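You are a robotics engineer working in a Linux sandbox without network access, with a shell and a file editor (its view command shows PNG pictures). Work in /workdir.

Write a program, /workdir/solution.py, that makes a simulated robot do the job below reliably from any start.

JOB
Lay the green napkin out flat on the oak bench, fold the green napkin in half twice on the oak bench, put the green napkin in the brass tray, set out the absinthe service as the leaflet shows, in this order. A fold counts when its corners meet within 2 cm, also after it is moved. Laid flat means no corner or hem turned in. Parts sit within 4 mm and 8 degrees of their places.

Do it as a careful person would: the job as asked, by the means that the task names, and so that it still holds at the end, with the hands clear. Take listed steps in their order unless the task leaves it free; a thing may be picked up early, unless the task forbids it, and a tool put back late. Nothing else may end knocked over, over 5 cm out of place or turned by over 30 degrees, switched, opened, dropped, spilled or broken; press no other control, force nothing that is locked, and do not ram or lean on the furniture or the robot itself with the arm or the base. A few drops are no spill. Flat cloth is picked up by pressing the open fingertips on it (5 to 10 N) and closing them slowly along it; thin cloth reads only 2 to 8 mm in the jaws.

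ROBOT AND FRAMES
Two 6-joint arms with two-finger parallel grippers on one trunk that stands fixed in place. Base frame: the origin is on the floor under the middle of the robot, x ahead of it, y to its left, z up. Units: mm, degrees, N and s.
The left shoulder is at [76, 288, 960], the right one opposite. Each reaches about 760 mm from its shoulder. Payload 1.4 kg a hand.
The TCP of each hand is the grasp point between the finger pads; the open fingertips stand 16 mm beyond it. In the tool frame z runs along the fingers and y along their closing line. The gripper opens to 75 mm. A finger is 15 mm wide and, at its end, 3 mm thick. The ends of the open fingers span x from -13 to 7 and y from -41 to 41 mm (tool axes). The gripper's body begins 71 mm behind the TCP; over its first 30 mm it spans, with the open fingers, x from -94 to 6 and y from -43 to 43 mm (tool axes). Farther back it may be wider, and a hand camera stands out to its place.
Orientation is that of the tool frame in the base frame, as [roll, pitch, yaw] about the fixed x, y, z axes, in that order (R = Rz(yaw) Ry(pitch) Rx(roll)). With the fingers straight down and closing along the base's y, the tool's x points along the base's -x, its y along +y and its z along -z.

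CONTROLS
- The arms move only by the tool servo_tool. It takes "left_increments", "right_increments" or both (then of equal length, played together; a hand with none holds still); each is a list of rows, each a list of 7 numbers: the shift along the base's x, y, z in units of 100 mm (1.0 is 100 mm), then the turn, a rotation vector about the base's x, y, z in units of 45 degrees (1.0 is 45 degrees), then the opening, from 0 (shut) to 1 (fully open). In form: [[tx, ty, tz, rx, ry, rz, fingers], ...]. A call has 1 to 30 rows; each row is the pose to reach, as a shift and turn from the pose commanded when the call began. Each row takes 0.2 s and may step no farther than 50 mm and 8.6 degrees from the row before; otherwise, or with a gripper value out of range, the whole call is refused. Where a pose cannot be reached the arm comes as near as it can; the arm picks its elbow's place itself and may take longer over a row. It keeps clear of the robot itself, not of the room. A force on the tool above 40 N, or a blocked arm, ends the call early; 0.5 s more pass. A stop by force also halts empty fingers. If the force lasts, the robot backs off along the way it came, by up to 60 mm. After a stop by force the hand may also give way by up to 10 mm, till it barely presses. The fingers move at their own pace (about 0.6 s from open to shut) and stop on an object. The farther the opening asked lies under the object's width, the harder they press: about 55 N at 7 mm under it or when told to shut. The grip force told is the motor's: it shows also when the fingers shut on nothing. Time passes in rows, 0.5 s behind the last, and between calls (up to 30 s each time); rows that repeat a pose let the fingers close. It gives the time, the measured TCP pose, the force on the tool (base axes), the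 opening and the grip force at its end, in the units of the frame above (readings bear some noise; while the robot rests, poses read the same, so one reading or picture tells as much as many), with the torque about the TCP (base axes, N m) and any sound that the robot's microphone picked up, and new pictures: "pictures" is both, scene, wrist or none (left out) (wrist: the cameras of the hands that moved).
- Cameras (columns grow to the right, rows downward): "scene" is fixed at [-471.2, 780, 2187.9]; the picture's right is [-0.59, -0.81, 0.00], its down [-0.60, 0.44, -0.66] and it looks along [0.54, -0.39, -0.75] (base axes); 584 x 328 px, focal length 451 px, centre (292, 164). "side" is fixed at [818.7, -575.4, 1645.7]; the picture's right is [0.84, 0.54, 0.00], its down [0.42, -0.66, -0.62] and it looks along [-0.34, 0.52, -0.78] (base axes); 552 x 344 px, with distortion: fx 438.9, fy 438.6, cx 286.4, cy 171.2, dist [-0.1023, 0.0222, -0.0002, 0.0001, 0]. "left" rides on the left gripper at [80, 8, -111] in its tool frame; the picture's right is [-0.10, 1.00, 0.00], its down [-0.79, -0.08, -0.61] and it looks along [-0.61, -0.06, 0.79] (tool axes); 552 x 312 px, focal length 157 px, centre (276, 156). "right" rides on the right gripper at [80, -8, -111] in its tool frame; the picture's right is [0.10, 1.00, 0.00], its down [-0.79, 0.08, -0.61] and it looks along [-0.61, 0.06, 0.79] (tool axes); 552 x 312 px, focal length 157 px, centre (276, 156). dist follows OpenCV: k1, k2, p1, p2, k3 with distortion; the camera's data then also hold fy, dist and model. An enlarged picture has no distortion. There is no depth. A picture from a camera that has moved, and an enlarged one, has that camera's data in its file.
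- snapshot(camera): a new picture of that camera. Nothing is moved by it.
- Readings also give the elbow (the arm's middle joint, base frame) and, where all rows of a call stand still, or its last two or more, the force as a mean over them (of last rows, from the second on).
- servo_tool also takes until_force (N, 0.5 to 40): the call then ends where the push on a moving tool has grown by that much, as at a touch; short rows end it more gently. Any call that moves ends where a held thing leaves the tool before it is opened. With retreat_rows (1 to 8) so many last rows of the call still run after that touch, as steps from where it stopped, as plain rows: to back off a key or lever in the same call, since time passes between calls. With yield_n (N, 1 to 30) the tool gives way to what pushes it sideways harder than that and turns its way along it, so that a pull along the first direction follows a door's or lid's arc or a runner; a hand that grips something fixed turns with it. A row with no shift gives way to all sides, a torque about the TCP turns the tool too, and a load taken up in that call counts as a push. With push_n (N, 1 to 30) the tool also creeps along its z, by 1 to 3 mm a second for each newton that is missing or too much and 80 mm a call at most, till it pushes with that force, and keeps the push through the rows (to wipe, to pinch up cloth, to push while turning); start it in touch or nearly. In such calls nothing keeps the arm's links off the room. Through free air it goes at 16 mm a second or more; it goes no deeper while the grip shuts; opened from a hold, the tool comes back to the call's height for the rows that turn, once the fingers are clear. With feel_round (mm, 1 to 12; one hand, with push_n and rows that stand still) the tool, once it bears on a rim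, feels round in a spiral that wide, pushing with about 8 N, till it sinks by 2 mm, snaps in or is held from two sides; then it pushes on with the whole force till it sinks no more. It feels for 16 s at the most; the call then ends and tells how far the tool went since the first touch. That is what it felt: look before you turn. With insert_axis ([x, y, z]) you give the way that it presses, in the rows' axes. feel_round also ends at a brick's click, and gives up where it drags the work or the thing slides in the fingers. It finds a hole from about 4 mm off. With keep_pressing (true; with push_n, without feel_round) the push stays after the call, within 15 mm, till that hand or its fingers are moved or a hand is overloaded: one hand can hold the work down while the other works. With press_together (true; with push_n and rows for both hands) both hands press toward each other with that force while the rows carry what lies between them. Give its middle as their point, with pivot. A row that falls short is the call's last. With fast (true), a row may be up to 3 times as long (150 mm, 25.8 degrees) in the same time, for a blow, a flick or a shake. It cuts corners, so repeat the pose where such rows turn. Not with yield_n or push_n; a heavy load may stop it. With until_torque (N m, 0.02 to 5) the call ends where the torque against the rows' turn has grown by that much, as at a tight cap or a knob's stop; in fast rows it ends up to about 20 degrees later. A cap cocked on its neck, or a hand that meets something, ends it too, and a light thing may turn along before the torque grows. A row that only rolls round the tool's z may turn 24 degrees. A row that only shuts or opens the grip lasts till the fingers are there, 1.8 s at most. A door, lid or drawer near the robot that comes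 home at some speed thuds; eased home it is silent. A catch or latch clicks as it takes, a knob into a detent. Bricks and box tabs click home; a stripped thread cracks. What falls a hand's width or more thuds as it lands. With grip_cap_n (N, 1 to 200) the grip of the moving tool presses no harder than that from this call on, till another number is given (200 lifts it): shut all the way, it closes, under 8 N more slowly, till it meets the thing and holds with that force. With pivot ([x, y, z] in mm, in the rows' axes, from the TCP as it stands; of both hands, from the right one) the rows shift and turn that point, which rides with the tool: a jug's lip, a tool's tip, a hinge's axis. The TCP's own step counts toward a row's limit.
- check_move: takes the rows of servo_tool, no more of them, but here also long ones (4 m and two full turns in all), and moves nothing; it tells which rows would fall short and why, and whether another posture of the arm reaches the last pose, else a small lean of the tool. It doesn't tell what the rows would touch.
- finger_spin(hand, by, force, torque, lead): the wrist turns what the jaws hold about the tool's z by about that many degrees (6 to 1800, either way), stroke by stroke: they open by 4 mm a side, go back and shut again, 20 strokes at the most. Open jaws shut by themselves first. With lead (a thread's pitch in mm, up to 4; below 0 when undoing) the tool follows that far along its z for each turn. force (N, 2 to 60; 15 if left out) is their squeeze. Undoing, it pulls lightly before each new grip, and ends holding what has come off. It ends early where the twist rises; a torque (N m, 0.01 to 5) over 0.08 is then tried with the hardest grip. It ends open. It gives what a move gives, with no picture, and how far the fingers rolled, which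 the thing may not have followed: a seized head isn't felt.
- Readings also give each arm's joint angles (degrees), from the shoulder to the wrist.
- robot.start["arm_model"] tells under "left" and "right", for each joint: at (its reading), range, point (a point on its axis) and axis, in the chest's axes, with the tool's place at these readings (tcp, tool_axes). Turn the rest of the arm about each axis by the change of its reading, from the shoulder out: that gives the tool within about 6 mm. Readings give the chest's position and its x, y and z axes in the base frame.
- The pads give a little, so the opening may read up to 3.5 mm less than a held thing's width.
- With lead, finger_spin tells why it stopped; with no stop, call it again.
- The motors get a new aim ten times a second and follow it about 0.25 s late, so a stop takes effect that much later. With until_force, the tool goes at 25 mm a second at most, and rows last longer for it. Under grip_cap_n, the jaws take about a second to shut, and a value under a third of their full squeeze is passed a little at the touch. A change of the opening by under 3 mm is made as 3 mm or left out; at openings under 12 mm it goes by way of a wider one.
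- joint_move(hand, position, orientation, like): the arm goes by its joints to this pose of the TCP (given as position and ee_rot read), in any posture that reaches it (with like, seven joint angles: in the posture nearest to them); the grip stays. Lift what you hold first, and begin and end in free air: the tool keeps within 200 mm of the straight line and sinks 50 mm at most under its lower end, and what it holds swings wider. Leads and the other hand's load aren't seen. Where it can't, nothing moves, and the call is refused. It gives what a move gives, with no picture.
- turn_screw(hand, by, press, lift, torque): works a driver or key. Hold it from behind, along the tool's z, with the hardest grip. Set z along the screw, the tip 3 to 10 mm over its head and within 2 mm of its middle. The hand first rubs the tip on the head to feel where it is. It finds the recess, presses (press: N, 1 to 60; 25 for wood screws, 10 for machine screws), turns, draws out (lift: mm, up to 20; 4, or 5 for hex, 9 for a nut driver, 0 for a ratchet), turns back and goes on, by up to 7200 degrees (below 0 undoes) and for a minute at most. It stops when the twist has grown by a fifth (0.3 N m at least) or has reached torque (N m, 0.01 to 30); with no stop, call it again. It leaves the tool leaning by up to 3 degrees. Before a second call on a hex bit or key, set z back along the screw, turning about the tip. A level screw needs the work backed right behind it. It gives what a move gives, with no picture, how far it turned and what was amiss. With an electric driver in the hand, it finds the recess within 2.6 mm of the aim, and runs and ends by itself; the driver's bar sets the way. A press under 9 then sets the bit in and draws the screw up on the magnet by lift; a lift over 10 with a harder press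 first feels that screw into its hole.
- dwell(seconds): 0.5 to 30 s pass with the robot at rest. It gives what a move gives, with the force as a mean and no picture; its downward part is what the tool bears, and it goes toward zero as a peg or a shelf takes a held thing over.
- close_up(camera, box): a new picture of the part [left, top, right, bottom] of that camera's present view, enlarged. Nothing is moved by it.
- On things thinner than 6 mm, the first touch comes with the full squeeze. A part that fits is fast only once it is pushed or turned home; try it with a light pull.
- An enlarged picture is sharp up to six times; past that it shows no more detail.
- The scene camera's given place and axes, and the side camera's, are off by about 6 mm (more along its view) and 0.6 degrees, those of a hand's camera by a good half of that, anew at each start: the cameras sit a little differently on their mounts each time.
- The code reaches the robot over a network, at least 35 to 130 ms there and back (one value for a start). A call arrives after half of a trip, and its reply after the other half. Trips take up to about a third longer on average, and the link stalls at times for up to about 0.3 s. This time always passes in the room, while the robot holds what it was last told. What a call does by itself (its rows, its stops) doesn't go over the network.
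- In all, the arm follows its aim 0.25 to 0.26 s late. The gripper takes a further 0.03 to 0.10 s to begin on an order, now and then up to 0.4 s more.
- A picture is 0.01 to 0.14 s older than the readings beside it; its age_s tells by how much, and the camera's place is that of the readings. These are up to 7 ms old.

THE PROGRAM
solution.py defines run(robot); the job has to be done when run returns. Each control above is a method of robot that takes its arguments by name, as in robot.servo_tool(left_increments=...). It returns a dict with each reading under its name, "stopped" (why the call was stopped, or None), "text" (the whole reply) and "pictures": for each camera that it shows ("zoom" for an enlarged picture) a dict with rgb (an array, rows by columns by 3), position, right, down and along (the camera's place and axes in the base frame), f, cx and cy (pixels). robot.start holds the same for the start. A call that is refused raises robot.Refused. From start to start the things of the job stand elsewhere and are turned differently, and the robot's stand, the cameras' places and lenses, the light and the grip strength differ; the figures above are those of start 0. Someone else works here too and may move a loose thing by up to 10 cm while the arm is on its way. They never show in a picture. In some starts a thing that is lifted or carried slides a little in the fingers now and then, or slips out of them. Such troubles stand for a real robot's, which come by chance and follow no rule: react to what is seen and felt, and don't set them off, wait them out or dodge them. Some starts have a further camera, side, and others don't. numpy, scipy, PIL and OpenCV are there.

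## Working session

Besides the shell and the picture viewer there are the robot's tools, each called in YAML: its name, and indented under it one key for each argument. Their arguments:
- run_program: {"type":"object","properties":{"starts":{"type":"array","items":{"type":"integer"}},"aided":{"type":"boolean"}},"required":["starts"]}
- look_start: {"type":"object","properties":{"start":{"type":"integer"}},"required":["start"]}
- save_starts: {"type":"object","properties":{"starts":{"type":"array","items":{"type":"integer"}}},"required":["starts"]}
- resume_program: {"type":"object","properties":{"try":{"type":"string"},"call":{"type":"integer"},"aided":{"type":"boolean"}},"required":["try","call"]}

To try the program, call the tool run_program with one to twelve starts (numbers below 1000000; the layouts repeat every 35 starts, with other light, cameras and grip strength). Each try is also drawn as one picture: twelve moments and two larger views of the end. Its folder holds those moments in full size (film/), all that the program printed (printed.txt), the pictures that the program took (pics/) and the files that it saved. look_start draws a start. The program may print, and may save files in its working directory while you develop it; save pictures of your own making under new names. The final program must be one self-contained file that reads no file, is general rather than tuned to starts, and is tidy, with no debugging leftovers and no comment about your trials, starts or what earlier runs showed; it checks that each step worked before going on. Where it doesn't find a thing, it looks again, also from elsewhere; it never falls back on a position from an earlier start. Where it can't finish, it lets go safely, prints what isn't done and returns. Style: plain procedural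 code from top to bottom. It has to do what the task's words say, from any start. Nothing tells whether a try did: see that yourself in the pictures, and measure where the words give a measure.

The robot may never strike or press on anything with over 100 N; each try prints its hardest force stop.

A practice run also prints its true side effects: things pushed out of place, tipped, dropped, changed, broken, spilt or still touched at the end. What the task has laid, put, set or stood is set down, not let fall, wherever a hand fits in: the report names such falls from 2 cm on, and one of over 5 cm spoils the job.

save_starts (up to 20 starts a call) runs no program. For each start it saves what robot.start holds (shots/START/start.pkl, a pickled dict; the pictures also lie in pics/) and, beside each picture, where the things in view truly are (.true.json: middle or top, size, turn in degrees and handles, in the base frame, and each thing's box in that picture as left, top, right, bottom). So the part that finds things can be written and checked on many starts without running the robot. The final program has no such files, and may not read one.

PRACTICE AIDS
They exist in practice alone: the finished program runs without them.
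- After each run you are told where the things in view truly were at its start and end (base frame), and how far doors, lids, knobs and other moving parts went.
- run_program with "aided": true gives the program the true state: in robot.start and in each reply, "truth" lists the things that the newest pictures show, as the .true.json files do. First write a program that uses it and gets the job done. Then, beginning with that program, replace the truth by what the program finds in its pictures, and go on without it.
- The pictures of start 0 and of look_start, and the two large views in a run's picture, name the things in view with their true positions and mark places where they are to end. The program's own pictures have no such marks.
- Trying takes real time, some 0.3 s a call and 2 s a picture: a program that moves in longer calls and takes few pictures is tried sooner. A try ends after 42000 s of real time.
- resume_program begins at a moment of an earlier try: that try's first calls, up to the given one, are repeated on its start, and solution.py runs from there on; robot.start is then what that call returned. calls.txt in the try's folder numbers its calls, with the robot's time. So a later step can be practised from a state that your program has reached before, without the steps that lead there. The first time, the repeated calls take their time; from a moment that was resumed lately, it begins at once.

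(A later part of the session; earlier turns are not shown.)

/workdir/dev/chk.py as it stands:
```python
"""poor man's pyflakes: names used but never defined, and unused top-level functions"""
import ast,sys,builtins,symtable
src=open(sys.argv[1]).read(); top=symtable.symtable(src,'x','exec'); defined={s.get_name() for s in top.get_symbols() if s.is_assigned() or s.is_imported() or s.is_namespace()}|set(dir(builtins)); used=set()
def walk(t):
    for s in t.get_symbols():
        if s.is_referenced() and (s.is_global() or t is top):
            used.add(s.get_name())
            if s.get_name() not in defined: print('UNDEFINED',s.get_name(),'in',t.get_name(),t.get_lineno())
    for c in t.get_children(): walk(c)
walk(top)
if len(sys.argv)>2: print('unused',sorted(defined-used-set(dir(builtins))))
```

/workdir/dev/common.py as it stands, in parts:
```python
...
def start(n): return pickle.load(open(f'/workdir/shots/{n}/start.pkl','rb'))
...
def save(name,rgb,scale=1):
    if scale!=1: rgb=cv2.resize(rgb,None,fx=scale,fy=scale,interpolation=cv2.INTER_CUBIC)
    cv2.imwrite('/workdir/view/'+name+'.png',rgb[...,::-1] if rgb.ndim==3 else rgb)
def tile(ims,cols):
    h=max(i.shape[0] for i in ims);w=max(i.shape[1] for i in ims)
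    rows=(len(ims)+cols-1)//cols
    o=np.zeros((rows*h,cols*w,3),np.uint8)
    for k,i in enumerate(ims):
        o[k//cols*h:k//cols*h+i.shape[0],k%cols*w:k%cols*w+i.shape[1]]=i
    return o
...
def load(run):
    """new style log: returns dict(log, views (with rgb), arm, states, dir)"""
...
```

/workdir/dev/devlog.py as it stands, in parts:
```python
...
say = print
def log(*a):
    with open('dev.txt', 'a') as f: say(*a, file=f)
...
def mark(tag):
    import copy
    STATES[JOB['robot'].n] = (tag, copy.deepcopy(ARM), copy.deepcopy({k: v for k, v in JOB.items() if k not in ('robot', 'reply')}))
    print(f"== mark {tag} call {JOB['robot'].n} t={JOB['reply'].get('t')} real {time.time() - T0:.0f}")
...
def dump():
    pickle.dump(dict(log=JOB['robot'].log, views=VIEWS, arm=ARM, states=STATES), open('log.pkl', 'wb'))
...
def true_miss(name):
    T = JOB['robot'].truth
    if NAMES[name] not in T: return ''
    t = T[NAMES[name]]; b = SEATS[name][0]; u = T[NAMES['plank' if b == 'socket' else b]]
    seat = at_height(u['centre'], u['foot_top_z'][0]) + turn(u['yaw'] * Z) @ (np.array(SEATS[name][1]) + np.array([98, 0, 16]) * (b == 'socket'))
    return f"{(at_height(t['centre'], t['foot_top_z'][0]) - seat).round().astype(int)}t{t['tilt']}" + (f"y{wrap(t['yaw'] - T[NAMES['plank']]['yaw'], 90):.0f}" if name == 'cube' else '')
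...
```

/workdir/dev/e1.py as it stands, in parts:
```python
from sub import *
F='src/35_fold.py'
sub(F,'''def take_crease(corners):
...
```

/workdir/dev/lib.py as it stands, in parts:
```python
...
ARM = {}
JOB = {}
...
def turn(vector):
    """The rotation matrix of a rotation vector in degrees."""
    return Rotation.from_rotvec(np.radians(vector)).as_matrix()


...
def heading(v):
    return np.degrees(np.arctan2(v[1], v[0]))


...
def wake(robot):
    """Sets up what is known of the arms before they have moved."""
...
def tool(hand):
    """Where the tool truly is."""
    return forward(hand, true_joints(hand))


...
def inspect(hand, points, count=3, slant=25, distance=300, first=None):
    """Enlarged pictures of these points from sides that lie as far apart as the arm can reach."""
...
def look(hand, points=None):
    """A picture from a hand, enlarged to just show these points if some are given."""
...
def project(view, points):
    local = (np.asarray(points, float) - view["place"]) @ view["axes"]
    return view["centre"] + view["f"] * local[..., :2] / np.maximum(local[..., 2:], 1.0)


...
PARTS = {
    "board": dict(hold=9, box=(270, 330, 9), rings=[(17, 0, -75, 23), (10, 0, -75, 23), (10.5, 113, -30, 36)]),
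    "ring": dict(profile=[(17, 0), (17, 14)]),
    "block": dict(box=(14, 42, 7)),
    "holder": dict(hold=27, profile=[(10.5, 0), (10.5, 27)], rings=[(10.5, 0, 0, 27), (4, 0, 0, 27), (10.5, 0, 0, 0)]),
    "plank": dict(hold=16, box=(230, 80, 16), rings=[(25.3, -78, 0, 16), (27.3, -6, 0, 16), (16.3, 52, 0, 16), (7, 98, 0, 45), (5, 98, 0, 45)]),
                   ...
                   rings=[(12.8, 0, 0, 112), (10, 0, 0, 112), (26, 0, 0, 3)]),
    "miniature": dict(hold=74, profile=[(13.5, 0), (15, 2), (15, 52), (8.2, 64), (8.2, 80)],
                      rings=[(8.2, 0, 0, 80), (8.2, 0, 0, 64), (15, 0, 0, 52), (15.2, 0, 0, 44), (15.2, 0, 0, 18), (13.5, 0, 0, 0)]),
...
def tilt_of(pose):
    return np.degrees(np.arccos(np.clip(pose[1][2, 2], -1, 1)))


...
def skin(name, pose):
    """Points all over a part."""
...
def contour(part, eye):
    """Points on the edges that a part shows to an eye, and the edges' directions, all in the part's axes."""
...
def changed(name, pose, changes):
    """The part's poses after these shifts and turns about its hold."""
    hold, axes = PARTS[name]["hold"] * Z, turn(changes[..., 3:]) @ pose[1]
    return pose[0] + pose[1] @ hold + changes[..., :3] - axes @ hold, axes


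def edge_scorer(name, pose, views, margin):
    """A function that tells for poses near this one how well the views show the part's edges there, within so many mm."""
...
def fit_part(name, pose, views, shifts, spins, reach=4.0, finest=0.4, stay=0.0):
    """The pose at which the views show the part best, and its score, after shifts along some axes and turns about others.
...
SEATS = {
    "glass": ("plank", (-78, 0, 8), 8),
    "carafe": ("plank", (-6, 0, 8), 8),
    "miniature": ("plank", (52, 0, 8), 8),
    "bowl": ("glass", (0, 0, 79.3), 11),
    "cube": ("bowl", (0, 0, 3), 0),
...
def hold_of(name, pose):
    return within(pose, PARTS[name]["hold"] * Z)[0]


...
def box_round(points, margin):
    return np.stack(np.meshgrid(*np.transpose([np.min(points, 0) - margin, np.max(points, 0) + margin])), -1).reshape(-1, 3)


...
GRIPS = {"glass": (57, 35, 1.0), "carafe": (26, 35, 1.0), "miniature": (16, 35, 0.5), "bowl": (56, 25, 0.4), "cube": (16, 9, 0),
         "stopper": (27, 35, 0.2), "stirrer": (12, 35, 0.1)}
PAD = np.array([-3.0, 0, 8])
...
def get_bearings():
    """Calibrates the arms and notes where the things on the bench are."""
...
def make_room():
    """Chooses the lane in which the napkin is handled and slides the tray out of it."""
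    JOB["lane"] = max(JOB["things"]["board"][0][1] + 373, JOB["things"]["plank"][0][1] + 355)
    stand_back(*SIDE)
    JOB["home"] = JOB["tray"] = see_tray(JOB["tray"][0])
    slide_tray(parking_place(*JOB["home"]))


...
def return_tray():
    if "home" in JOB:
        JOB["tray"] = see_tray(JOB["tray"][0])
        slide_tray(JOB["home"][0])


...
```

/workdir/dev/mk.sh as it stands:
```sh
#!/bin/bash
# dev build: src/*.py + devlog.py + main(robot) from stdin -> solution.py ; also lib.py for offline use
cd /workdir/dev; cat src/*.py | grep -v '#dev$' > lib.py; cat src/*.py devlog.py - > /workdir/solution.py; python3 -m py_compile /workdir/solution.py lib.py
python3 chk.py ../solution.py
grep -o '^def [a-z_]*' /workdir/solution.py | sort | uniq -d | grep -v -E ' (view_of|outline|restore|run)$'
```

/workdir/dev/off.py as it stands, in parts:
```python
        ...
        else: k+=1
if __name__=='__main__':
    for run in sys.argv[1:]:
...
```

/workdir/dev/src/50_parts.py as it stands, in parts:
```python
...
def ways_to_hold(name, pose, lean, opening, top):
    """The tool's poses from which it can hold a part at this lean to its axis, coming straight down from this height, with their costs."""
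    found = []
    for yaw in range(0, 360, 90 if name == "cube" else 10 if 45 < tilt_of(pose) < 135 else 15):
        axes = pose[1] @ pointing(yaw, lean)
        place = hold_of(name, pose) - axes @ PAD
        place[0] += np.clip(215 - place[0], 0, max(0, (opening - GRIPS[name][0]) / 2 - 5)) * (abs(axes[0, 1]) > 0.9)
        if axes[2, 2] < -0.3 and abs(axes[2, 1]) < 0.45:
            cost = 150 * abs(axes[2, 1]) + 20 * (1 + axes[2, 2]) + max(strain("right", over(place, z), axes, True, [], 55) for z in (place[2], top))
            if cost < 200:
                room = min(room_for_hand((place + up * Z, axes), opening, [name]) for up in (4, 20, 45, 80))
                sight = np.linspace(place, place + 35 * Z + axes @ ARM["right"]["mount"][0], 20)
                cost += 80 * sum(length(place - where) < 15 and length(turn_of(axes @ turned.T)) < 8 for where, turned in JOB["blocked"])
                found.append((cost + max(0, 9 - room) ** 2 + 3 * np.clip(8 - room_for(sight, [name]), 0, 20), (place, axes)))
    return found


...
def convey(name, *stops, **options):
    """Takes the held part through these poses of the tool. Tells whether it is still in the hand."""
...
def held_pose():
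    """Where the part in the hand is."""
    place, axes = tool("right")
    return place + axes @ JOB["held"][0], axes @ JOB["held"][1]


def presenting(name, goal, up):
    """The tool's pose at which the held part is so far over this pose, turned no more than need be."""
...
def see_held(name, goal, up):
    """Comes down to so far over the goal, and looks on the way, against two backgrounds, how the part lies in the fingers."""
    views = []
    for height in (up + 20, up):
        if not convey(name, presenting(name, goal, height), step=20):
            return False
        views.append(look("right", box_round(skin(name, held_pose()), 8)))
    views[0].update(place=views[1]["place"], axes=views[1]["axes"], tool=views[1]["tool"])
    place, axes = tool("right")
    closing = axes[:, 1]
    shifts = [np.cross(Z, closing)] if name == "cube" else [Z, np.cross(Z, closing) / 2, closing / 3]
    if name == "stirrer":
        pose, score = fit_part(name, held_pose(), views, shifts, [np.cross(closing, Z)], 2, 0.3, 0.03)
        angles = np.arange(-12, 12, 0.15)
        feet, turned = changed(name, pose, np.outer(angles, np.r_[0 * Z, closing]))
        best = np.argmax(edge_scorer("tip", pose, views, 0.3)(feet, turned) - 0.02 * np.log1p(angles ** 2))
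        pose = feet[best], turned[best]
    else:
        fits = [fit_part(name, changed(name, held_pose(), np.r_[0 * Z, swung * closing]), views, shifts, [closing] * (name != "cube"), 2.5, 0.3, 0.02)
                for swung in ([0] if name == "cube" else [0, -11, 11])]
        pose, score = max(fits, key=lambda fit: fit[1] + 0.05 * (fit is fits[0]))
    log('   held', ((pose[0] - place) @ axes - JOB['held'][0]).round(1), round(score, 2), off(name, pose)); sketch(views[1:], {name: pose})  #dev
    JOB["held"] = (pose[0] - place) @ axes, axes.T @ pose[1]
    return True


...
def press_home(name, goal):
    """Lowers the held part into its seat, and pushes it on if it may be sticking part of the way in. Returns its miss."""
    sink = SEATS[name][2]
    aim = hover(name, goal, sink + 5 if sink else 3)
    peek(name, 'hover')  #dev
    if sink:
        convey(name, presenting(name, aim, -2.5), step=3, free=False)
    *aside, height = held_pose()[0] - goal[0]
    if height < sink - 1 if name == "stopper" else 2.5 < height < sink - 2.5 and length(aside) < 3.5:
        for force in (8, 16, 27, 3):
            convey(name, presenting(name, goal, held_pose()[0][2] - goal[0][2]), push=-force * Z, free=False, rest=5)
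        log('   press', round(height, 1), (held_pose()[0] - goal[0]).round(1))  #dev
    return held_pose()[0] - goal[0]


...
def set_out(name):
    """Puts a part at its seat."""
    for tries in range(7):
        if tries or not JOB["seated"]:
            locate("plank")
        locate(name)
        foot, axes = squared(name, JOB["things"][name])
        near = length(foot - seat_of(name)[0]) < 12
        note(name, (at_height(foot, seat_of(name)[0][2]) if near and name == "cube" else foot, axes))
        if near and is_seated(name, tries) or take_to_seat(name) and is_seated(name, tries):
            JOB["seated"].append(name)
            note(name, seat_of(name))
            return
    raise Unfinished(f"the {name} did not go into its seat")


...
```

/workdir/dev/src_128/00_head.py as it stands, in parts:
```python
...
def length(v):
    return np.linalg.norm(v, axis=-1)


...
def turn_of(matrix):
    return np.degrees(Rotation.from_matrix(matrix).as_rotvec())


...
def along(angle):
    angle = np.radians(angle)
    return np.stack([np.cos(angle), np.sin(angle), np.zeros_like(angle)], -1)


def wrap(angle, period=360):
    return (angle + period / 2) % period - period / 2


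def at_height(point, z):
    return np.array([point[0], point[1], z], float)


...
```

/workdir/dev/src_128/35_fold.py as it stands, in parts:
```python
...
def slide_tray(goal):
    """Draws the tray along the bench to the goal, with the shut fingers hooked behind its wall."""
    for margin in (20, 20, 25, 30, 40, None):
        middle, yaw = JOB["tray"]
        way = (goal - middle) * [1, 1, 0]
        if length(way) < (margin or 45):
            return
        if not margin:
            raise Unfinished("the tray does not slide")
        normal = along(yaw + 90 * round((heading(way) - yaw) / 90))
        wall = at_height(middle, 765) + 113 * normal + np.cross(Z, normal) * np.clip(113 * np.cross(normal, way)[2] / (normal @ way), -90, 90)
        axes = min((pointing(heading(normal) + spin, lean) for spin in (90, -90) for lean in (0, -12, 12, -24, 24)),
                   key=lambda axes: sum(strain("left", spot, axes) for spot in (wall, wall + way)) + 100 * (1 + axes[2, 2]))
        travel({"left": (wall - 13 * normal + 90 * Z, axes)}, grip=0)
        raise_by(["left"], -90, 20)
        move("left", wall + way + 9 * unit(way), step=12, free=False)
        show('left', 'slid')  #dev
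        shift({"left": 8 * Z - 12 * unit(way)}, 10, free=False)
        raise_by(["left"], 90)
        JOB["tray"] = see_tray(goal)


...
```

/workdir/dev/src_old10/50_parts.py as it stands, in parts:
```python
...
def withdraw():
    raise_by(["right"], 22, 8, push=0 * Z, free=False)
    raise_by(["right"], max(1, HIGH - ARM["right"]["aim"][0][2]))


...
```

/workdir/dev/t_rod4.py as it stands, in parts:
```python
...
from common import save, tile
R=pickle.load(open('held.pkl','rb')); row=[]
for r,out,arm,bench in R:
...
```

View /workdir/view/z.png

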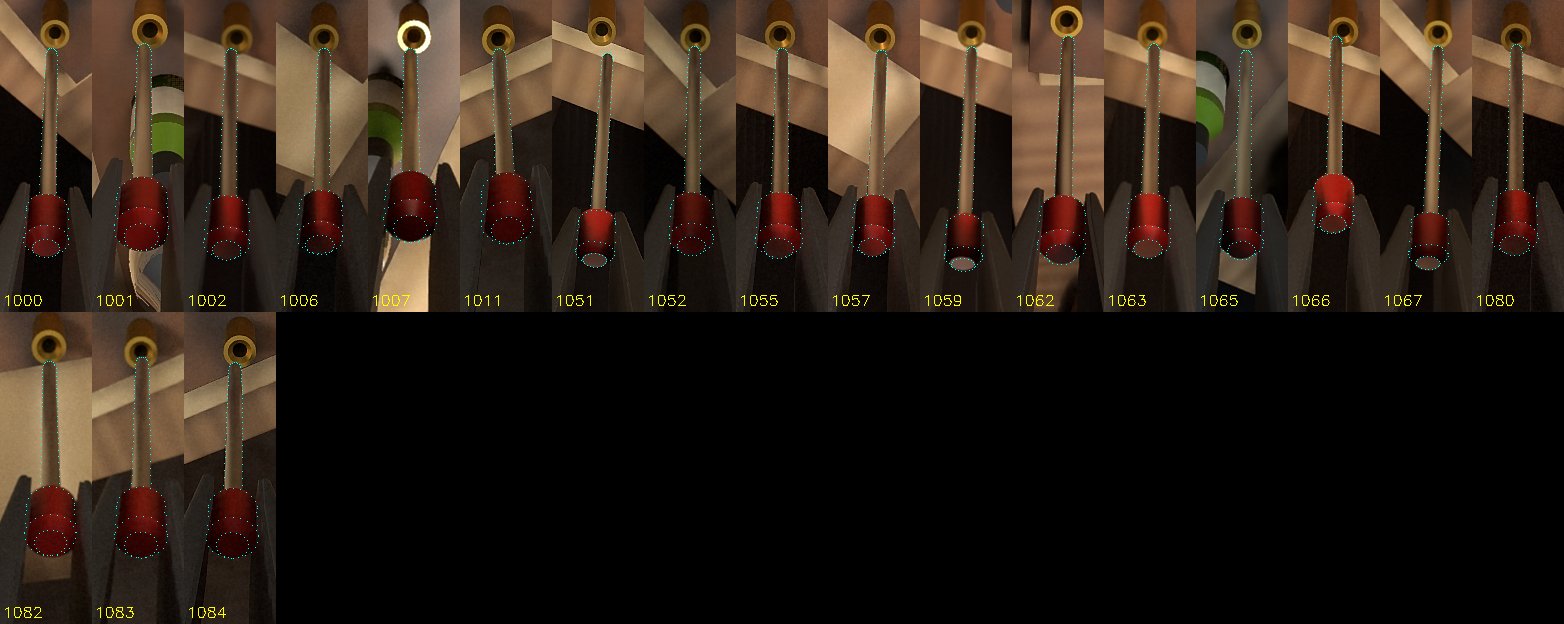

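```bash
cd /workdir; cd dev; cat > t_rod5.py <<'E'
from off import *
from common import save, tile
from multiprocessing import Pool
R=pickle.load(open('held.pkl','rb'))
def one(i):
    r,out,arm,bench=R[i]; ARM['right']=arm; JOB['bench']=bench; res=[]
    for j,(a,b,c) in enumerate(out):
        a.update(place=b['place'],axes=b['axes'],tool=b['tool']); place,axes=b['tool']; cl=axes[:,1]; cr=np.cross(Z,cl); opts=[]
        for name in SEATS:
            for v in (a,b): v['opening']=GRIPS[name][0]-1; v.pop('clear',0)
            p0=(place+axes@PAD-PARTS[name]['hold']*Z,turn(heading(cl)*Z))
            want={'glass':752,'carafe':752,'miniature':752,'bowl':831,'cube':834,'stopper':851,'stirrer':762}[name]+SEATS[name][2]+16
            if abs(p0[0][2]-want)>16: continue
            f0=fit_part(name,p0,[a,b],[cr] if name=='cube' else [Z,cr/2,cl/3],[] if name=='cube' else [cl,cr],2.5,.3,.02)
            f1=max((fit_part(name,(p0[0]-dz*Z,p0[1]),[a,b],[Z,cl/3],[] if name=='cube' else [cl,cr],2.5,.3,.02) for dz in (6,12)),key=lambda f:f[1])
            opts.append((max(f0[1],f1[1]),name,p0,f0,f1))
        if opts: res.append((i,j,*max(opts,key=lambda o:o[0])[1:],cr))
    return res
if __name__=='__main__':
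    res=sum(Pool(2).map(one,range(len(R))),[]); pickle.dump(res,open('held2.pkl','wb')); ims=[]
    for name in SEATS: print(name,sum(x[2]==name for x in res),np.percentile([x[4][1] for x in res if x[2]==name],[0,10,50]).round(2))
    for i,j,name,p0,f0,f1,cr in res:
        d0,d1=(hold_of(name,f[0])-hold_of(name,p0) for f in (f0,f1))
        if (f1[1]>f0[1]-.02 and abs(d1[2]-d0[2])>3) or abs(d0[2])>4.5:
            b=R[i][1][j][1]; print(R[i][0][-4:],b['n'],name,f"({d0@cr:.1f},{d0[2]:.1f}) t{tilt_of(f0[0]):.0f} {f0[1]:.2f} | {d1[2]:.1f} t{tilt_of(f1[0]):.0f} {f1[1]:.2f}")
            im=b['rgb'].copy()
            for f,col in ((f0,(0,255,255)),(f1,(255,0,255))):
                pose=f[0]; pts,_=contour(PARTS[name],(b['place']-pose[0])@pose[1])
                for u in project(b,pose[0]+pts@pose[1].T): cv2.circle(im,tuple(u.round().astype(int)),1,col,-1)
            t=im[:,136:416].copy(); cv2.putText(t,f"{R[i][0][-4:]} {b['n']}",(2,305),0,.5,(255,255,0),1); ims.append(t)
    ims=ims[:15]
    while len(ims)%5: ims.append(ims[0]*0)
    save('z',tile(ims,5))
E
time OMP_NUM_THREADS=1 python3 t_rod5.py
```

```text
Still running in the background as job /tmp/bash_jobs.1000/e2e18f3ccdad (pid 21338).
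```

View /workdir/view/z.png

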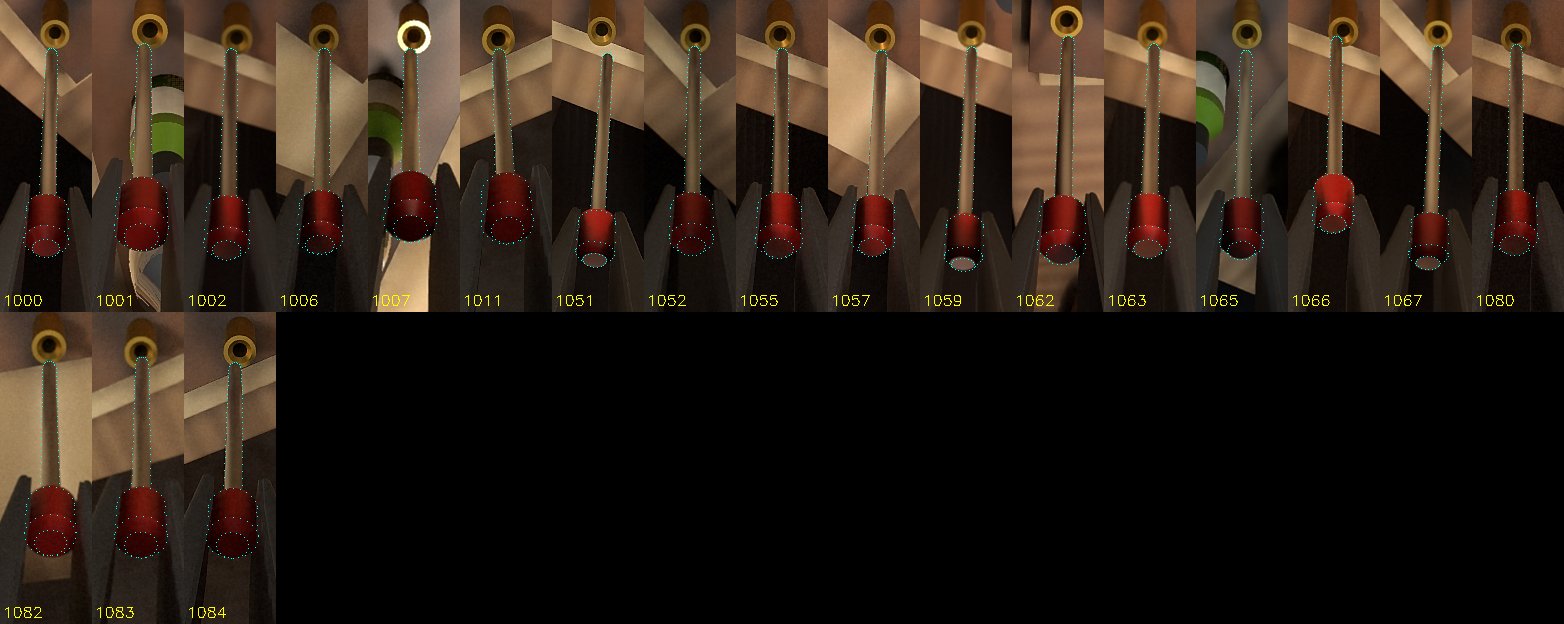

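```bash
ps aux --sort=-%mem | head -6 | cut -c1-150; free -m; cd /workdir/dev; ls -la held*.pkl
```

```text
USER       PID %CPU %MEM    VSZ   RSS TTY      STAT START   TIME COMMAND
root         1  0.4  0.3  69100 15812 ?        S<Ll Jan03   7:16 /process_api --firecracker-init --addr 0.0.0.0:2024 --max-ws-buffer-size 32768 --bloc
               total        used        free      shared  buff/cache   available
Mem:            3984        2664        1362          13         163        1320
Swap:              0           0           0
-rw-r--r-- 1 agent agent 413120788 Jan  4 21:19 held.pkl
```

```bash
kill -- -$(cat /tmp/bash_jobs.1000/e2e18f3ccdad/pid); sleep 1; cd /workdir/dev; sed -i "s/^        if opts: res.append/        for v in (a,b): v.pop('fields',0)\n        if opts: res.append/" t_rod5.py; time OMP_NUM_THREADS=1 timeout 560 python3 t_rod5.py
```

```text
glass 42 [0.37 0.42 0.45]
carafe 45 [0.41 0.46 0.48]
miniature 36 [0.53 0.54 0.57]
bowl 37 [0.23 0.51 0.57]
cube 40 [0.25 0.34 0.41]
stopper 32 [0.45 0.48 0.53]
stirrer 34 [0.39 0.45 0.53]
1000 1766 cube (-1.0,0.0) t0 0.42 | 3.4 t0 0.41
1005 1214 carafe (0.2,-5.0) t1 0.44 | -5.2 t1 0.44
1062 604 cube (-0.3,0.0) t0 0.25 | -6.7 t0 0.55
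1063 586 bowl (-0.7,-7.2) t2 0.59 | -6.1 t3 0.57
1065 1144 bowl (-1.6,-6.7) t3 0.57 | -4.3 t5 0.49
1066 682 stopper (-1.1,-6.7) t1 0.56 | -5.3 t0 0.52
1066 716 stirrer (-0.0,0.1) t1 0.44 | -12.3 t1 0.55
1079 693 carafe (-0.1,-6.3) t1 0.47 | -6.3 t1 0.47
real	0m37.370s
user	1m4.716s
sys	0m1.490s
```

```bash
cd /workdir/dev; rm -f held2.pkl; cp -r src src_129; python3 - <<'E'
from sub import *
f='50_parts.py'
import inspect
print(inspect.getsource(sub))
E
```

```text
def sub(f,a,b,n=1):
    f='/workdir/dev/'+('src/' if f[0].isdigit() else '')+f+('' if f.endswith('.py') else '.py'); s=open(f).read(); assert a in s,(f,a); open(f,'w').write(s.replace(a,b) if n==0 else s.replace(a,b,n))
```

```bash
cd /workdir/dev; python3 - <<'E'
def sub(f,a,b):
    t=open('src/'+f).read(); assert t.count(a)==1,(t.count(a),a); open('src/'+f,'w').write(t.replace(a,b))
f='50_parts.py'
t=open('src/'+f).read()
a=t[t.index('    closing = axes[:, 1]\n'):t.index("    log('   held'")]
sub(f,a,'''    closing, across = axes[:, 1], np.cross(Z, axes[:, 1])
    shifts = [across] if name == "cube" else [Z, across / 2, closing / 3]
    spins, swings = {"cube": ([], [0]), "stirrer": ([across], [0])}.get(name, ([closing], [0, -11, 11]))
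    guesses = [(np.r_[0 * Z, swung * closing], shifts) for swung in swings] + [(np.r_[-slid * Z, 0 * Z], [Z, closing / 3]) for slid in (6, 12)]
    fits = [fit_part(name, changed(name, held_pose(), guess), views, ways, spins, 2.5, 0.3, 0.02) for guess, ways in guesses]
    pose, score = max(fits, key=lambda fit: fit[1] + 0.05 * (fit is fits[0]))
    if name == "stirrer":
        angles = np.arange(-12, 12, 0.15)
        feet, turned = changed(name, pose, np.outer(angles, np.r_[0 * Z, closing]))
        best = np.argmax(edge_scorer("tip", pose, views, 0.3)(feet, turned) - 0.02 * np.log1p(angles ** 2))
        pose = feet[best], turned[best]
''')
sub(f,'''and looks on the way, against two backgrounds, how the part lies in the fingers."""''','''and looks on the way, against two backgrounds, how the part has swung or slid in the fingers."""''')
sub(f,'''    if sink:
        convey(name, presenting(name, aim, -2.5), step=3, free=False)
''','''    if name == "stirrer":  # pushed far down on the rim, its long rod would be levered out of the fingers
        convey(name, presenting(name, aim, sink - 10), step=3, free=False)
        if held_pose()[0][2] - goal[0][2] > sink - 6.5 or length((held_pose()[0] - goal[0])[:2]) > 6:
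            return held_pose()[0] - goal[0]
    if sink:
        convey(name, presenting(name, aim, -2.5), step=3, free=False)
''')
sub(f,'''        if held_pose()[0][2] - goal[0][2] > sink - 6.5''','''        say('stage', (held_pose()[0] - goal[0]).round(1).tolist(), end=' ')  #dev
        if held_pose()[0][2] - goal[0][2] > sink - 6.5''')
sub(f,"for tries in range(7):","for tries in range(9):")
sub(f,"length(turn_of(axes @ turned.T)) < 8 for","length(turn_of(axes @ turned.T)) < 13 for")
f='35_fold.py'
sub(f,'''with the shut fingers hooked behind its wall."""''','''with the shut fingers hooked behind its wall where that turns it toward its first heading."""''')
sub(f,'''        wall = at_height(middle, 765) + 113 * normal + np.cross(Z, normal) * np.clip(113 * np.cross(normal, way)[2] / (normal @ way), -90, 90)
''','''        follows = 1 - np.exp(-length(way) / 177)  # the share by which a drawn thing lines up with the pull
        spin = np.clip(wrap(JOB["home"][1] - yaw, 90), -20 * follows, 20 * follows)
        hook = along(heading(way) - spin / follows)
        hook = 113 * normal + np.cross(Z, normal) * np.clip(113 * np.cross(normal, hook)[2] / (normal @ hook), -90, 90)
        wall, way = at_height(middle, 765) + hook, way + turn(follows * wrap(heading(way) - heading(hook)) * Z) @ hook - hook
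''')
E
cat > m_tmp.py <<'E'
_ph = press_home
def press_home(name, goal):
    k = JOB['k'] = JOB.get('k', 0) + 1
    if k == 1: goal = goal[0] + 4.8 * along(JOB['lane'] * 1000 % 360), goal[1]
    return _ph(name, goal)
def main(robot):
    wake(robot); JOB['side'] = 'side' in robot.start['pictures']; JOB['fixed'] = robot.log[0][3]
    get_bearings(); JOB['keep'] = True
    make_room(); say('out', (JOB['tray'][0] - JOB['home'][0]).round()[:2], round(wrap(JOB['tray'][1] - JOB['home'][1], 90)), end=' ')
    return_tray(); say('back', (JOB['tray'][0] - JOB['home'][0]).round()[:2], round(wrap(JOB['tray'][1] - JOB['home'][1], 90)), end=' ')
    withdraw()
    set_out('stirrer'); say(true_miss('stirrer'))
E
./mk.sh < m_tmp.py; grep -n -A4 "^def wrap" src/00_head.py
```

```text
def press_home
52:def wrap(angle, period=360):
53-    return (angle + period / 2) % period - period / 2
54-
55-
56-def at_height(point, z):
```

run_program:
  starts: [32,19,7,23,14,6]
  aided: true

```text
start 32: the simulator could not run this start; take another

start 19: the simulator could not run this start; take another

start 7: the simulator could not run this start; take another

start 23: the simulator could not run this start; take another

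start 14: the simulator could not run this start; take another

start 6: the simulator could not run this start; take another
```

```bash
free -m; df -h /workdir /tmp | cat; ps -u agent -o pid,pcpu,pmem,cmd | cut -c1-120 | head; ls /workdir/runs | tail -8; du -sh /workdir/runs /workdir/dev
```

```text
               total        used        free      shared  buff/cache   available
Mem:            3984         363        3150          13         696        3621
Swap:              0           0           0
Filesystem      Size  Used Avail Use% Mounted on
/dev/vda        252G   12G   70G  14% /
/dev/vda        252G   12G   70G  14% /
  PID %CPU %MEM CMD
 1973  0.0  0.0 bash /dev/fd/3
21477  0.0  0.0 bash /dev/fd/3
21478  0.0  0.0 bash /dev/fd/3
21484  0.0  0.1 ps -u agent -o pid,pcpu,pmem,cmd
21485  0.0  0.0 cut -c1-120
21486  0.0  0.0 head
129_start1068
129_start1069
129_start1079
129_start1080
129_start1082
129_start1083
129_start1084
130_start1066
8.9G	/workdir/runs
576M	/workdir/dev
```

run_program:
  starts: [522,509]
  aided: true

```text
start 522: the program ran to its end; ended at 323 s after 142 calls; force stops 0; side effects: none; picture: runs/132_start522/film.png
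truly, at the start (base frame, mm): green napkin middle [499.0, 104.0, 758.0], its own corners [[436.0, 115.0, 736.0], [488.0, -4.0, 736.0], [492.0, 109.0, 806.0], [510.0, 226.0, 736.0]], 18% lying open; oak bench top [587.0, 220.0, 735.0], turned -90.0 degrees; linen tray top [431.0, 451.0, 739.0], turned -68.0 degrees; walnut serving plank middle [525.0, -159.0, 766.0], turned -89.0 degrees; reservoir glass middle [398.0, -158.0, 789.0], turned -91.0 degrees; small carafe middle [269.0, -159.0, 800.0], turned 122.0 degrees; absinthe miniature middle [507.0, -366.0, 784.0], turned 49.0 degrees; dripper bowl middle [249.0, -367.0, 756.0], turned -31.0 degrees; absinthe sugar cube middle [479.0, -319.0, 752.0], turned 37.0 degrees; carafe stopper middle [448.0, -256.0, 759.0], turned -132.0 degrees; stirrer middle [350.0, -364.0, 803.0], turned -91.0 degrees; absinthe board middle [382.0, -252.0, 753.0], turned -91.0 degrees; brass tray middle [431.0, 451.0, 746.0], turned -68.0 degrees
truly, at the end (base frame, mm): green napkin middle [499.0, 104.0, 758.0], its own corners [[436.0, 115.0, 736.0], [488.0, -4.0, 736.0], [492.0, 109.0, 806.0], [510.0, 226.0, 736.0]], 18% lying open; oak bench top [587.0, 220.0, 735.0], turned -90.0 degrees; linen tray top [417.0, 461.0, 739.0], turned -78.0 degrees; walnut serving plank middle [525.0, -159.0, 766.0], turned -89.0 degrees; reservoir glass middle [398.0, -158.0, 789.0], turned -91.0 degrees; small carafe middle [269.0, -159.0, 800.0], turned 122.0 degrees; absinthe miniature middle [507.0, -366.0, 784.0], turned 49.0 degrees; dripper bowl middle [249.0, -367.0, 756.0], turned -31.0 degrees; absinthe sugar cube middle [479.0, -319.0, 752.0], turned 37.0 degrees; carafe stopper middle [448.0, -256.0, 759.0], turned -132.0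 degrees; stirrer middle [526.0, -259.0, 821.0], turned -93.0 degrees; absinthe board middle [382.0, -252.0, 753.0], turned -91.0 degrees; small wooden bin middle [721.0, -270.0, 772.0], turned -87.0 degrees; brass tray middle [417.0, 461.0, 746.0], turned -78.0 degrees
out [-91. 110.] -10 back [-14.   6.] -11 stage [-0.4, 1.8, 16.5] [-1 -2  0]t4

start 509: the program ran to its end; ended at 332 s after 138 calls; force stops 0; side effects: none; picture: runs/132_start509/film.png
truly, at the start (base frame, mm): green napkin middle [451.0, 104.0, 758.0], its own corners [[386.0, 114.0, 736.0], [438.0, -4.0, 736.0], [442.0, 110.0, 806.0], [447.0, 231.0, 740.0]], 18% lying open; oak bench top [537.0, 220.0, 735.0], turned -90.0 degrees; linen tray top [374.0, 341.0, 739.0], turned -107.0 degrees; walnut serving plank middle [464.0, -155.0, 766.0], turned 90.0 degrees; reservoir glass middle [207.0, -343.0, 789.0], turned 90.0 degrees; small carafe middle [324.0, -240.0, 800.0], turned -90.0 degrees; absinthe miniature middle [207.0, -236.0, 784.0], turned -138.0 degrees; dripper bowl middle [264.0, -143.0, 756.0], turned 151.0 degrees; absinthe sugar cube middle [355.0, -370.0, 752.0], turned -151.0 degrees; carafe stopper middle [191.0, -169.0, 759.0], turned 75.0 degrees; stirrer middle [318.0, -367.0, 803.0], turned -86.0 degrees; absinthe board middle [339.0, -253.0, 753.0], turned -86.0 degrees; brass tray middle [374.0, 341.0, 746.0], turned -107.0 degrees; small wooden bin middle [664.0, -254.0, 772.0], turned -109.0 degrees
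truly, at the end (base frame, mm): green napkin middle [451.0, 105.0, 757.0], its own corners [[386.0, 114.0, 736.0], [438.0, -4.0, 736.0], [448.0, 122.0, 800.0], [429.0, 222.0, 737.0]], 19% lying open; oak bench top [537.0, 220.0, 735.0], turned -90.0 degrees; linen tray top [366.0, 360.0, 739.0], turned -118.0 degrees; walnut serving plank middle [464.0, -155.0, 766.0], turned 90.0 degrees; reservoir glass middle [207.0, -343.0, 789.0], turned 90.0 degrees; small carafe middle [324.0, -240.0, 800.0], turned -90.0 degrees; absinthe miniature middle [207.0, -236.0, 784.0], turned -138.0 degrees; dripper bowl middle [264.0, -143.0, 756.0], turned 151.0 degrees; absinthe sugar cube middle [355.0, -370.0, 752.0], turned -151.0 degrees; carafe stopper middle [191.0, -169.0, 759.0], turned 75.0 degrees; stirrer middle [467.0, -56.0, 821.0], turned -77.0 degrees; small wooden bin middle [664.0, -254.0, 772.0], turned -109.0 degrees; absinthe board middle [339.0, -253.0, 753.0], turned -86.0 degrees; brass tray middle [366.0, 360.0, 746.0], turned -118.0 degrees
out [-36. 220.] -9 back [-8. 19.] -12 stage [-2.4, -2.2, 17.0] [3 1 0]t3
```

```bash
cd /workdir/dev; cat > m_tmp.py <<'E'
_ph = press_home
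def press_home(name, goal):
    k = JOB['k'] = JOB.get('k', 0) + 1
    if k > 4: return _ph(name, goal)
    d = (6, 6, 7, 7)[k - 1]; mark('try')
    miss = _ph(name, (goal[0] + d * along(heading(tool('right')[1][:, 0]) + 90 * k + 90), goal[1]))
    say(d, miss.round(1), true_miss(name), ARM['right']['opening'], JOB['reply'].get('right_force')); look('right', box_round(skin(name, held_pose()), 8))
    if miss[2] < 12: convey(name, tool('right')[0] + 25 * Z, free=False)
    return miss + 100
def main(robot):
    wake(robot); JOB['side'] = 'side' in robot.start['pictures']; JOB['fixed'] = robot.log[0][3]
    get_bearings(); JOB['keep'] = True
    set_out('stirrer'); say(true_miss('stirrer'))
E
./mk.sh < m_tmp.py; grep -n -A6 "^def true_miss\|^def peek" devlog.py | cut -c1-220
```

```text
def press_home
137:def true_miss(name):
138-    T = JOB['robot'].truth
139-    if NAMES[name] not in T: return ''
140-    t = T[NAMES[name]]; b = SEATS[name][0]; u = T[NAMES['plank' if b == 'socket' else b]]
141-    seat = at_height(u['centre'], u['foot_top_z'][0]) + turn(u['yaw'] * Z) @ (np.array(SEATS[name][1]) + np.array([98, 0, 16]) * (b == 'socket'))
142-    return f"{(at_height(t['centre'], t['foot_top_z'][0]) - seat).round().astype(int)}t{t['tilt']}" + (f"y{wrap(t['yaw'] - T[NAMES['plank']]['yaw'], 90):.0f}" if name == 'cube' else '')
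143:def peek(name, tag, snap=True):
144-    if snap and JOB['robot'].truth: spy_(f'{name} {tag}', seat_of(name)[0] + 25 * Z, 90)
145-    log('   TRUE', name, tag, true_miss(name))
146-def spy_(tag, c, half):
147-    t = JOB['robot'].truth; global log; keep, log = log, lambda *a: None; spy(tag, c, half); log = keep
148-def mine(p):
149-    p = np.array(p, float); return p + np.radians(1.5) * np.cross(Z, p - [150, -70, 0])
```

run_program:
  starts: [506,497]
  aided: true

```text
start 506: the program ran to its end; ended at 306 s after 174 calls; force stops 0; side effects: none; picture: runs/133_start506/film.png
truly, at the start (base frame, mm): green napkin middle [499.0, 104.0, 758.0], its own corners [[436.0, 115.0, 736.0], [488.0, -4.0, 736.0], [492.0, 109.0, 806.0], [510.0, 226.0, 736.0]], 18% lying open; oak bench top [587.0, 220.0, 735.0], turned -90.0 degrees; linen tray top [421.0, 402.0, 739.0], turned -92.0 degrees; walnut serving plank middle [499.0, -253.0, 766.0], turned -88.0 degrees; reservoir glass middle [395.0, -162.0, 789.0], turned -88.0 degrees; small carafe middle [248.0, -340.0, 800.0], turned 64.0 degrees; absinthe miniature middle [422.0, -331.0, 784.0], turned 166.0 degrees; dripper bowl middle [242.0, -250.0, 756.0], turned -75.0 degrees; absinthe sugar cube middle [283.0, -132.0, 752.0], turned 41.0 degrees; carafe stopper middle [346.0, -284.0, 759.0], turned -14.0 degrees; stirrer middle [359.0, -373.0, 803.0], turned -88.0 degrees; absinthe board middle [384.0, -258.0, 753.0], turned -88.0 degrees; brass tray middle [421.0, 402.0, 746.0], turned -92.0 degrees
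truly, at the end (base frame, mm): green napkin middle [499.0, 104.0, 758.0], its own corners [[436.0, 115.0, 736.0], [488.0, -4.0, 736.0], [492.0, 109.0, 806.0], [510.0, 226.0, 736.0]], 18% lying open; oak bench top [587.0, 220.0, 735.0], turned -90.0 degrees; linen tray top [421.0, 402.0, 739.0], turned -92.0 degrees; walnut serving plank middle [499.0, -253.0, 766.0], turned -88.0 degrees; reservoir glass middle [395.0, -162.0, 789.0], turned -88.0 degrees; small carafe middle [248.0, -340.0, 800.0], turned 64.0 degrees; absinthe miniature middle [422.0, -331.0, 784.0], turned 166.0 degrees; dripper bowl middle [242.0, -250.0, 756.0], turned -75.0 degrees; absinthe sugar cube middle [283.0, -132.0, 752.0], turned 41.0 degrees; carafe stopper middle [346.0, -284.0, 759.0], turned -14.0 degrees; stirrer middle [504.0, -353.0, 821.0], turned -89.0 degrees; absinthe board middle [384.0, -258.0, 753.0], turned -88.0 degrees; brass tray middle [421.0, 402.0, 746.0], turned -92.0 degrees; small wooden bin middle [810.0, -277.0, 772.0], turned -128.0 degrees
stage [-1.5, 1.1, 25.5] 6 [-1.5  1.1 25.5] [ 3 -5 27]t1 11.6 [1.3, -0.4, 9.2]
stage [0.4, -0.4, 25.6] 6 [ 0.4 -0.4 25.6] [ 7  3 27]t1 11.6 [2.3, -0.2, 10.1]
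stage [-1.7, 1.1, 13.5] 7 [-0.7  0.6 -1.2] [-1  8  0]t1 11.9 [0.3, 1.1, 1.6]
stage [0.2, -0.7, 25.9] 7 [ 0.2 -0.7 25.9] [-6 -4 27]t1 11.6 [0.7, -0.1, 9.6]
stage [-0.6, -0.6, 16.0] [ 2 -2  0]t3

start 497: the program ran to its end; ended at 730 s after 380 calls; force stops 0; side effects: none; picture: runs/133_start497/film.png
truly, at the start (base frame, mm): green napkin middle [499.0, 104.0, 758.0], its own corners [[436.0, 115.0, 736.0], [488.0, -4.0, 736.0], [492.0, 109.0, 806.0], [510.0, 226.0, 736.0]], 18% lying open; oak bench top [587.0, 220.0, 735.0], turned -90.0 degrees; linen tray top [413.0, 407.0, 739.0], turned -90.0 degrees; walnut serving plank middle [491.0, -194.0, 766.0], turned -89.0 degrees; reservoir glass middle [399.0, -161.0, 789.0], turned -88.0 degrees; small carafe middle [260.0, -375.0, 800.0], turned -138.0 degrees; absinthe miniature middle [407.0, -379.0, 784.0], turned 66.0 degrees; dripper bowl middle [265.0, -133.0, 756.0], turned 73.0 degrees; absinthe sugar cube middle [326.0, -384.0, 752.0], turned 31.0 degrees; carafe stopper middle [272.0, -226.0, 759.0], turned -42.0 degrees; stirrer middle [361.0, -370.0, 803.0], turned -88.0 degrees; absinthe board middle [387.0, -257.0, 753.0], turned -88.0 degrees; brass tray middle [413.0, 407.0, 746.0], turned -90.0 degrees
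truly, at the end (base frame, mm): green napkin middle [499.0, 104.0, 758.0], its own corners [[436.0, 115.0, 736.0], [488.0, -4.0, 736.0], [492.0, 109.0, 806.0], [510.0, 226.0, 736.0]], 18% lying open; oak bench top [587.0, 220.0, 735.0], turned -90.0 degrees; linen tray top [413.0, 407.0, 739.0], turned -90.0 degrees; walnut serving plank middle [480.0, -204.0, 766.0], turned -91.0 degrees; reservoir glass middle [391.0, -170.0, 789.0], turned -88.0 degrees; small carafe middle [245.0, -377.0, 800.0], turned -139.0 degrees; absinthe miniature middle [395.0, -322.0, 759.0], turned -3.0 degrees; dripper bowl middle [259.0, -139.0, 756.0], turned 73.0 degrees; absinthe sugar cube middle [317.0, -394.0, 752.0], turned 56.0 degrees; carafe stopper middle [256.0, -264.0, 758.0], turned -3.0 degrees; stirrer middle [343.0, -295.0, 749.0], turned -175.0 degrees; absinthe board middle [375.0, -268.0, 753.0], turned -90.0 degrees; brass tray middle [413.0, 407.0, 746.0], turned -90.0 degrees; small wooden bin middle [762.0, -323.0, 772.0], turned -90.0 degrees
stage [0.3, -0.1, 27.8] 6 [ 0.3 -0.1 27.8] [ 5  4 27]t0 11.8 [1.5, 0.4, 10.1]
stage [-0.1, 0.8, 28.0] 6 [-0.1  0.8 28. ] [-4  6 27]t0 11.8 [2.5, 0.5, 11.2]
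stage [1.2, 2.0, 27.7] 7 [ 1.2  2.  27.7] [-2 -5 27]t2 11.7 [2.3, 0.7, 10.4]
stage [9.8, 8.2, 27.1] 7 [ 9.8  8.2 27.1] [ 8  1 26]t7 11.5 [2.4, 0.9, 10.1]
stage [0.2, 1.3, 16.9] stage [1.6, 0.2, 17.9] bot)
    ~~~~^^^^^^^
  File "solution.py", line 2959, in main
    set_out('stirrer'); say(true_miss('stirrer'))
    ~~~~~~~^^^^^^^^^^^
  File "solution.py", line 2701, in set_out
    raise Unfinished(f"the {name} did not go into its seat")
<run_path>.Unfinished: the stirrer did not go into its seat
```

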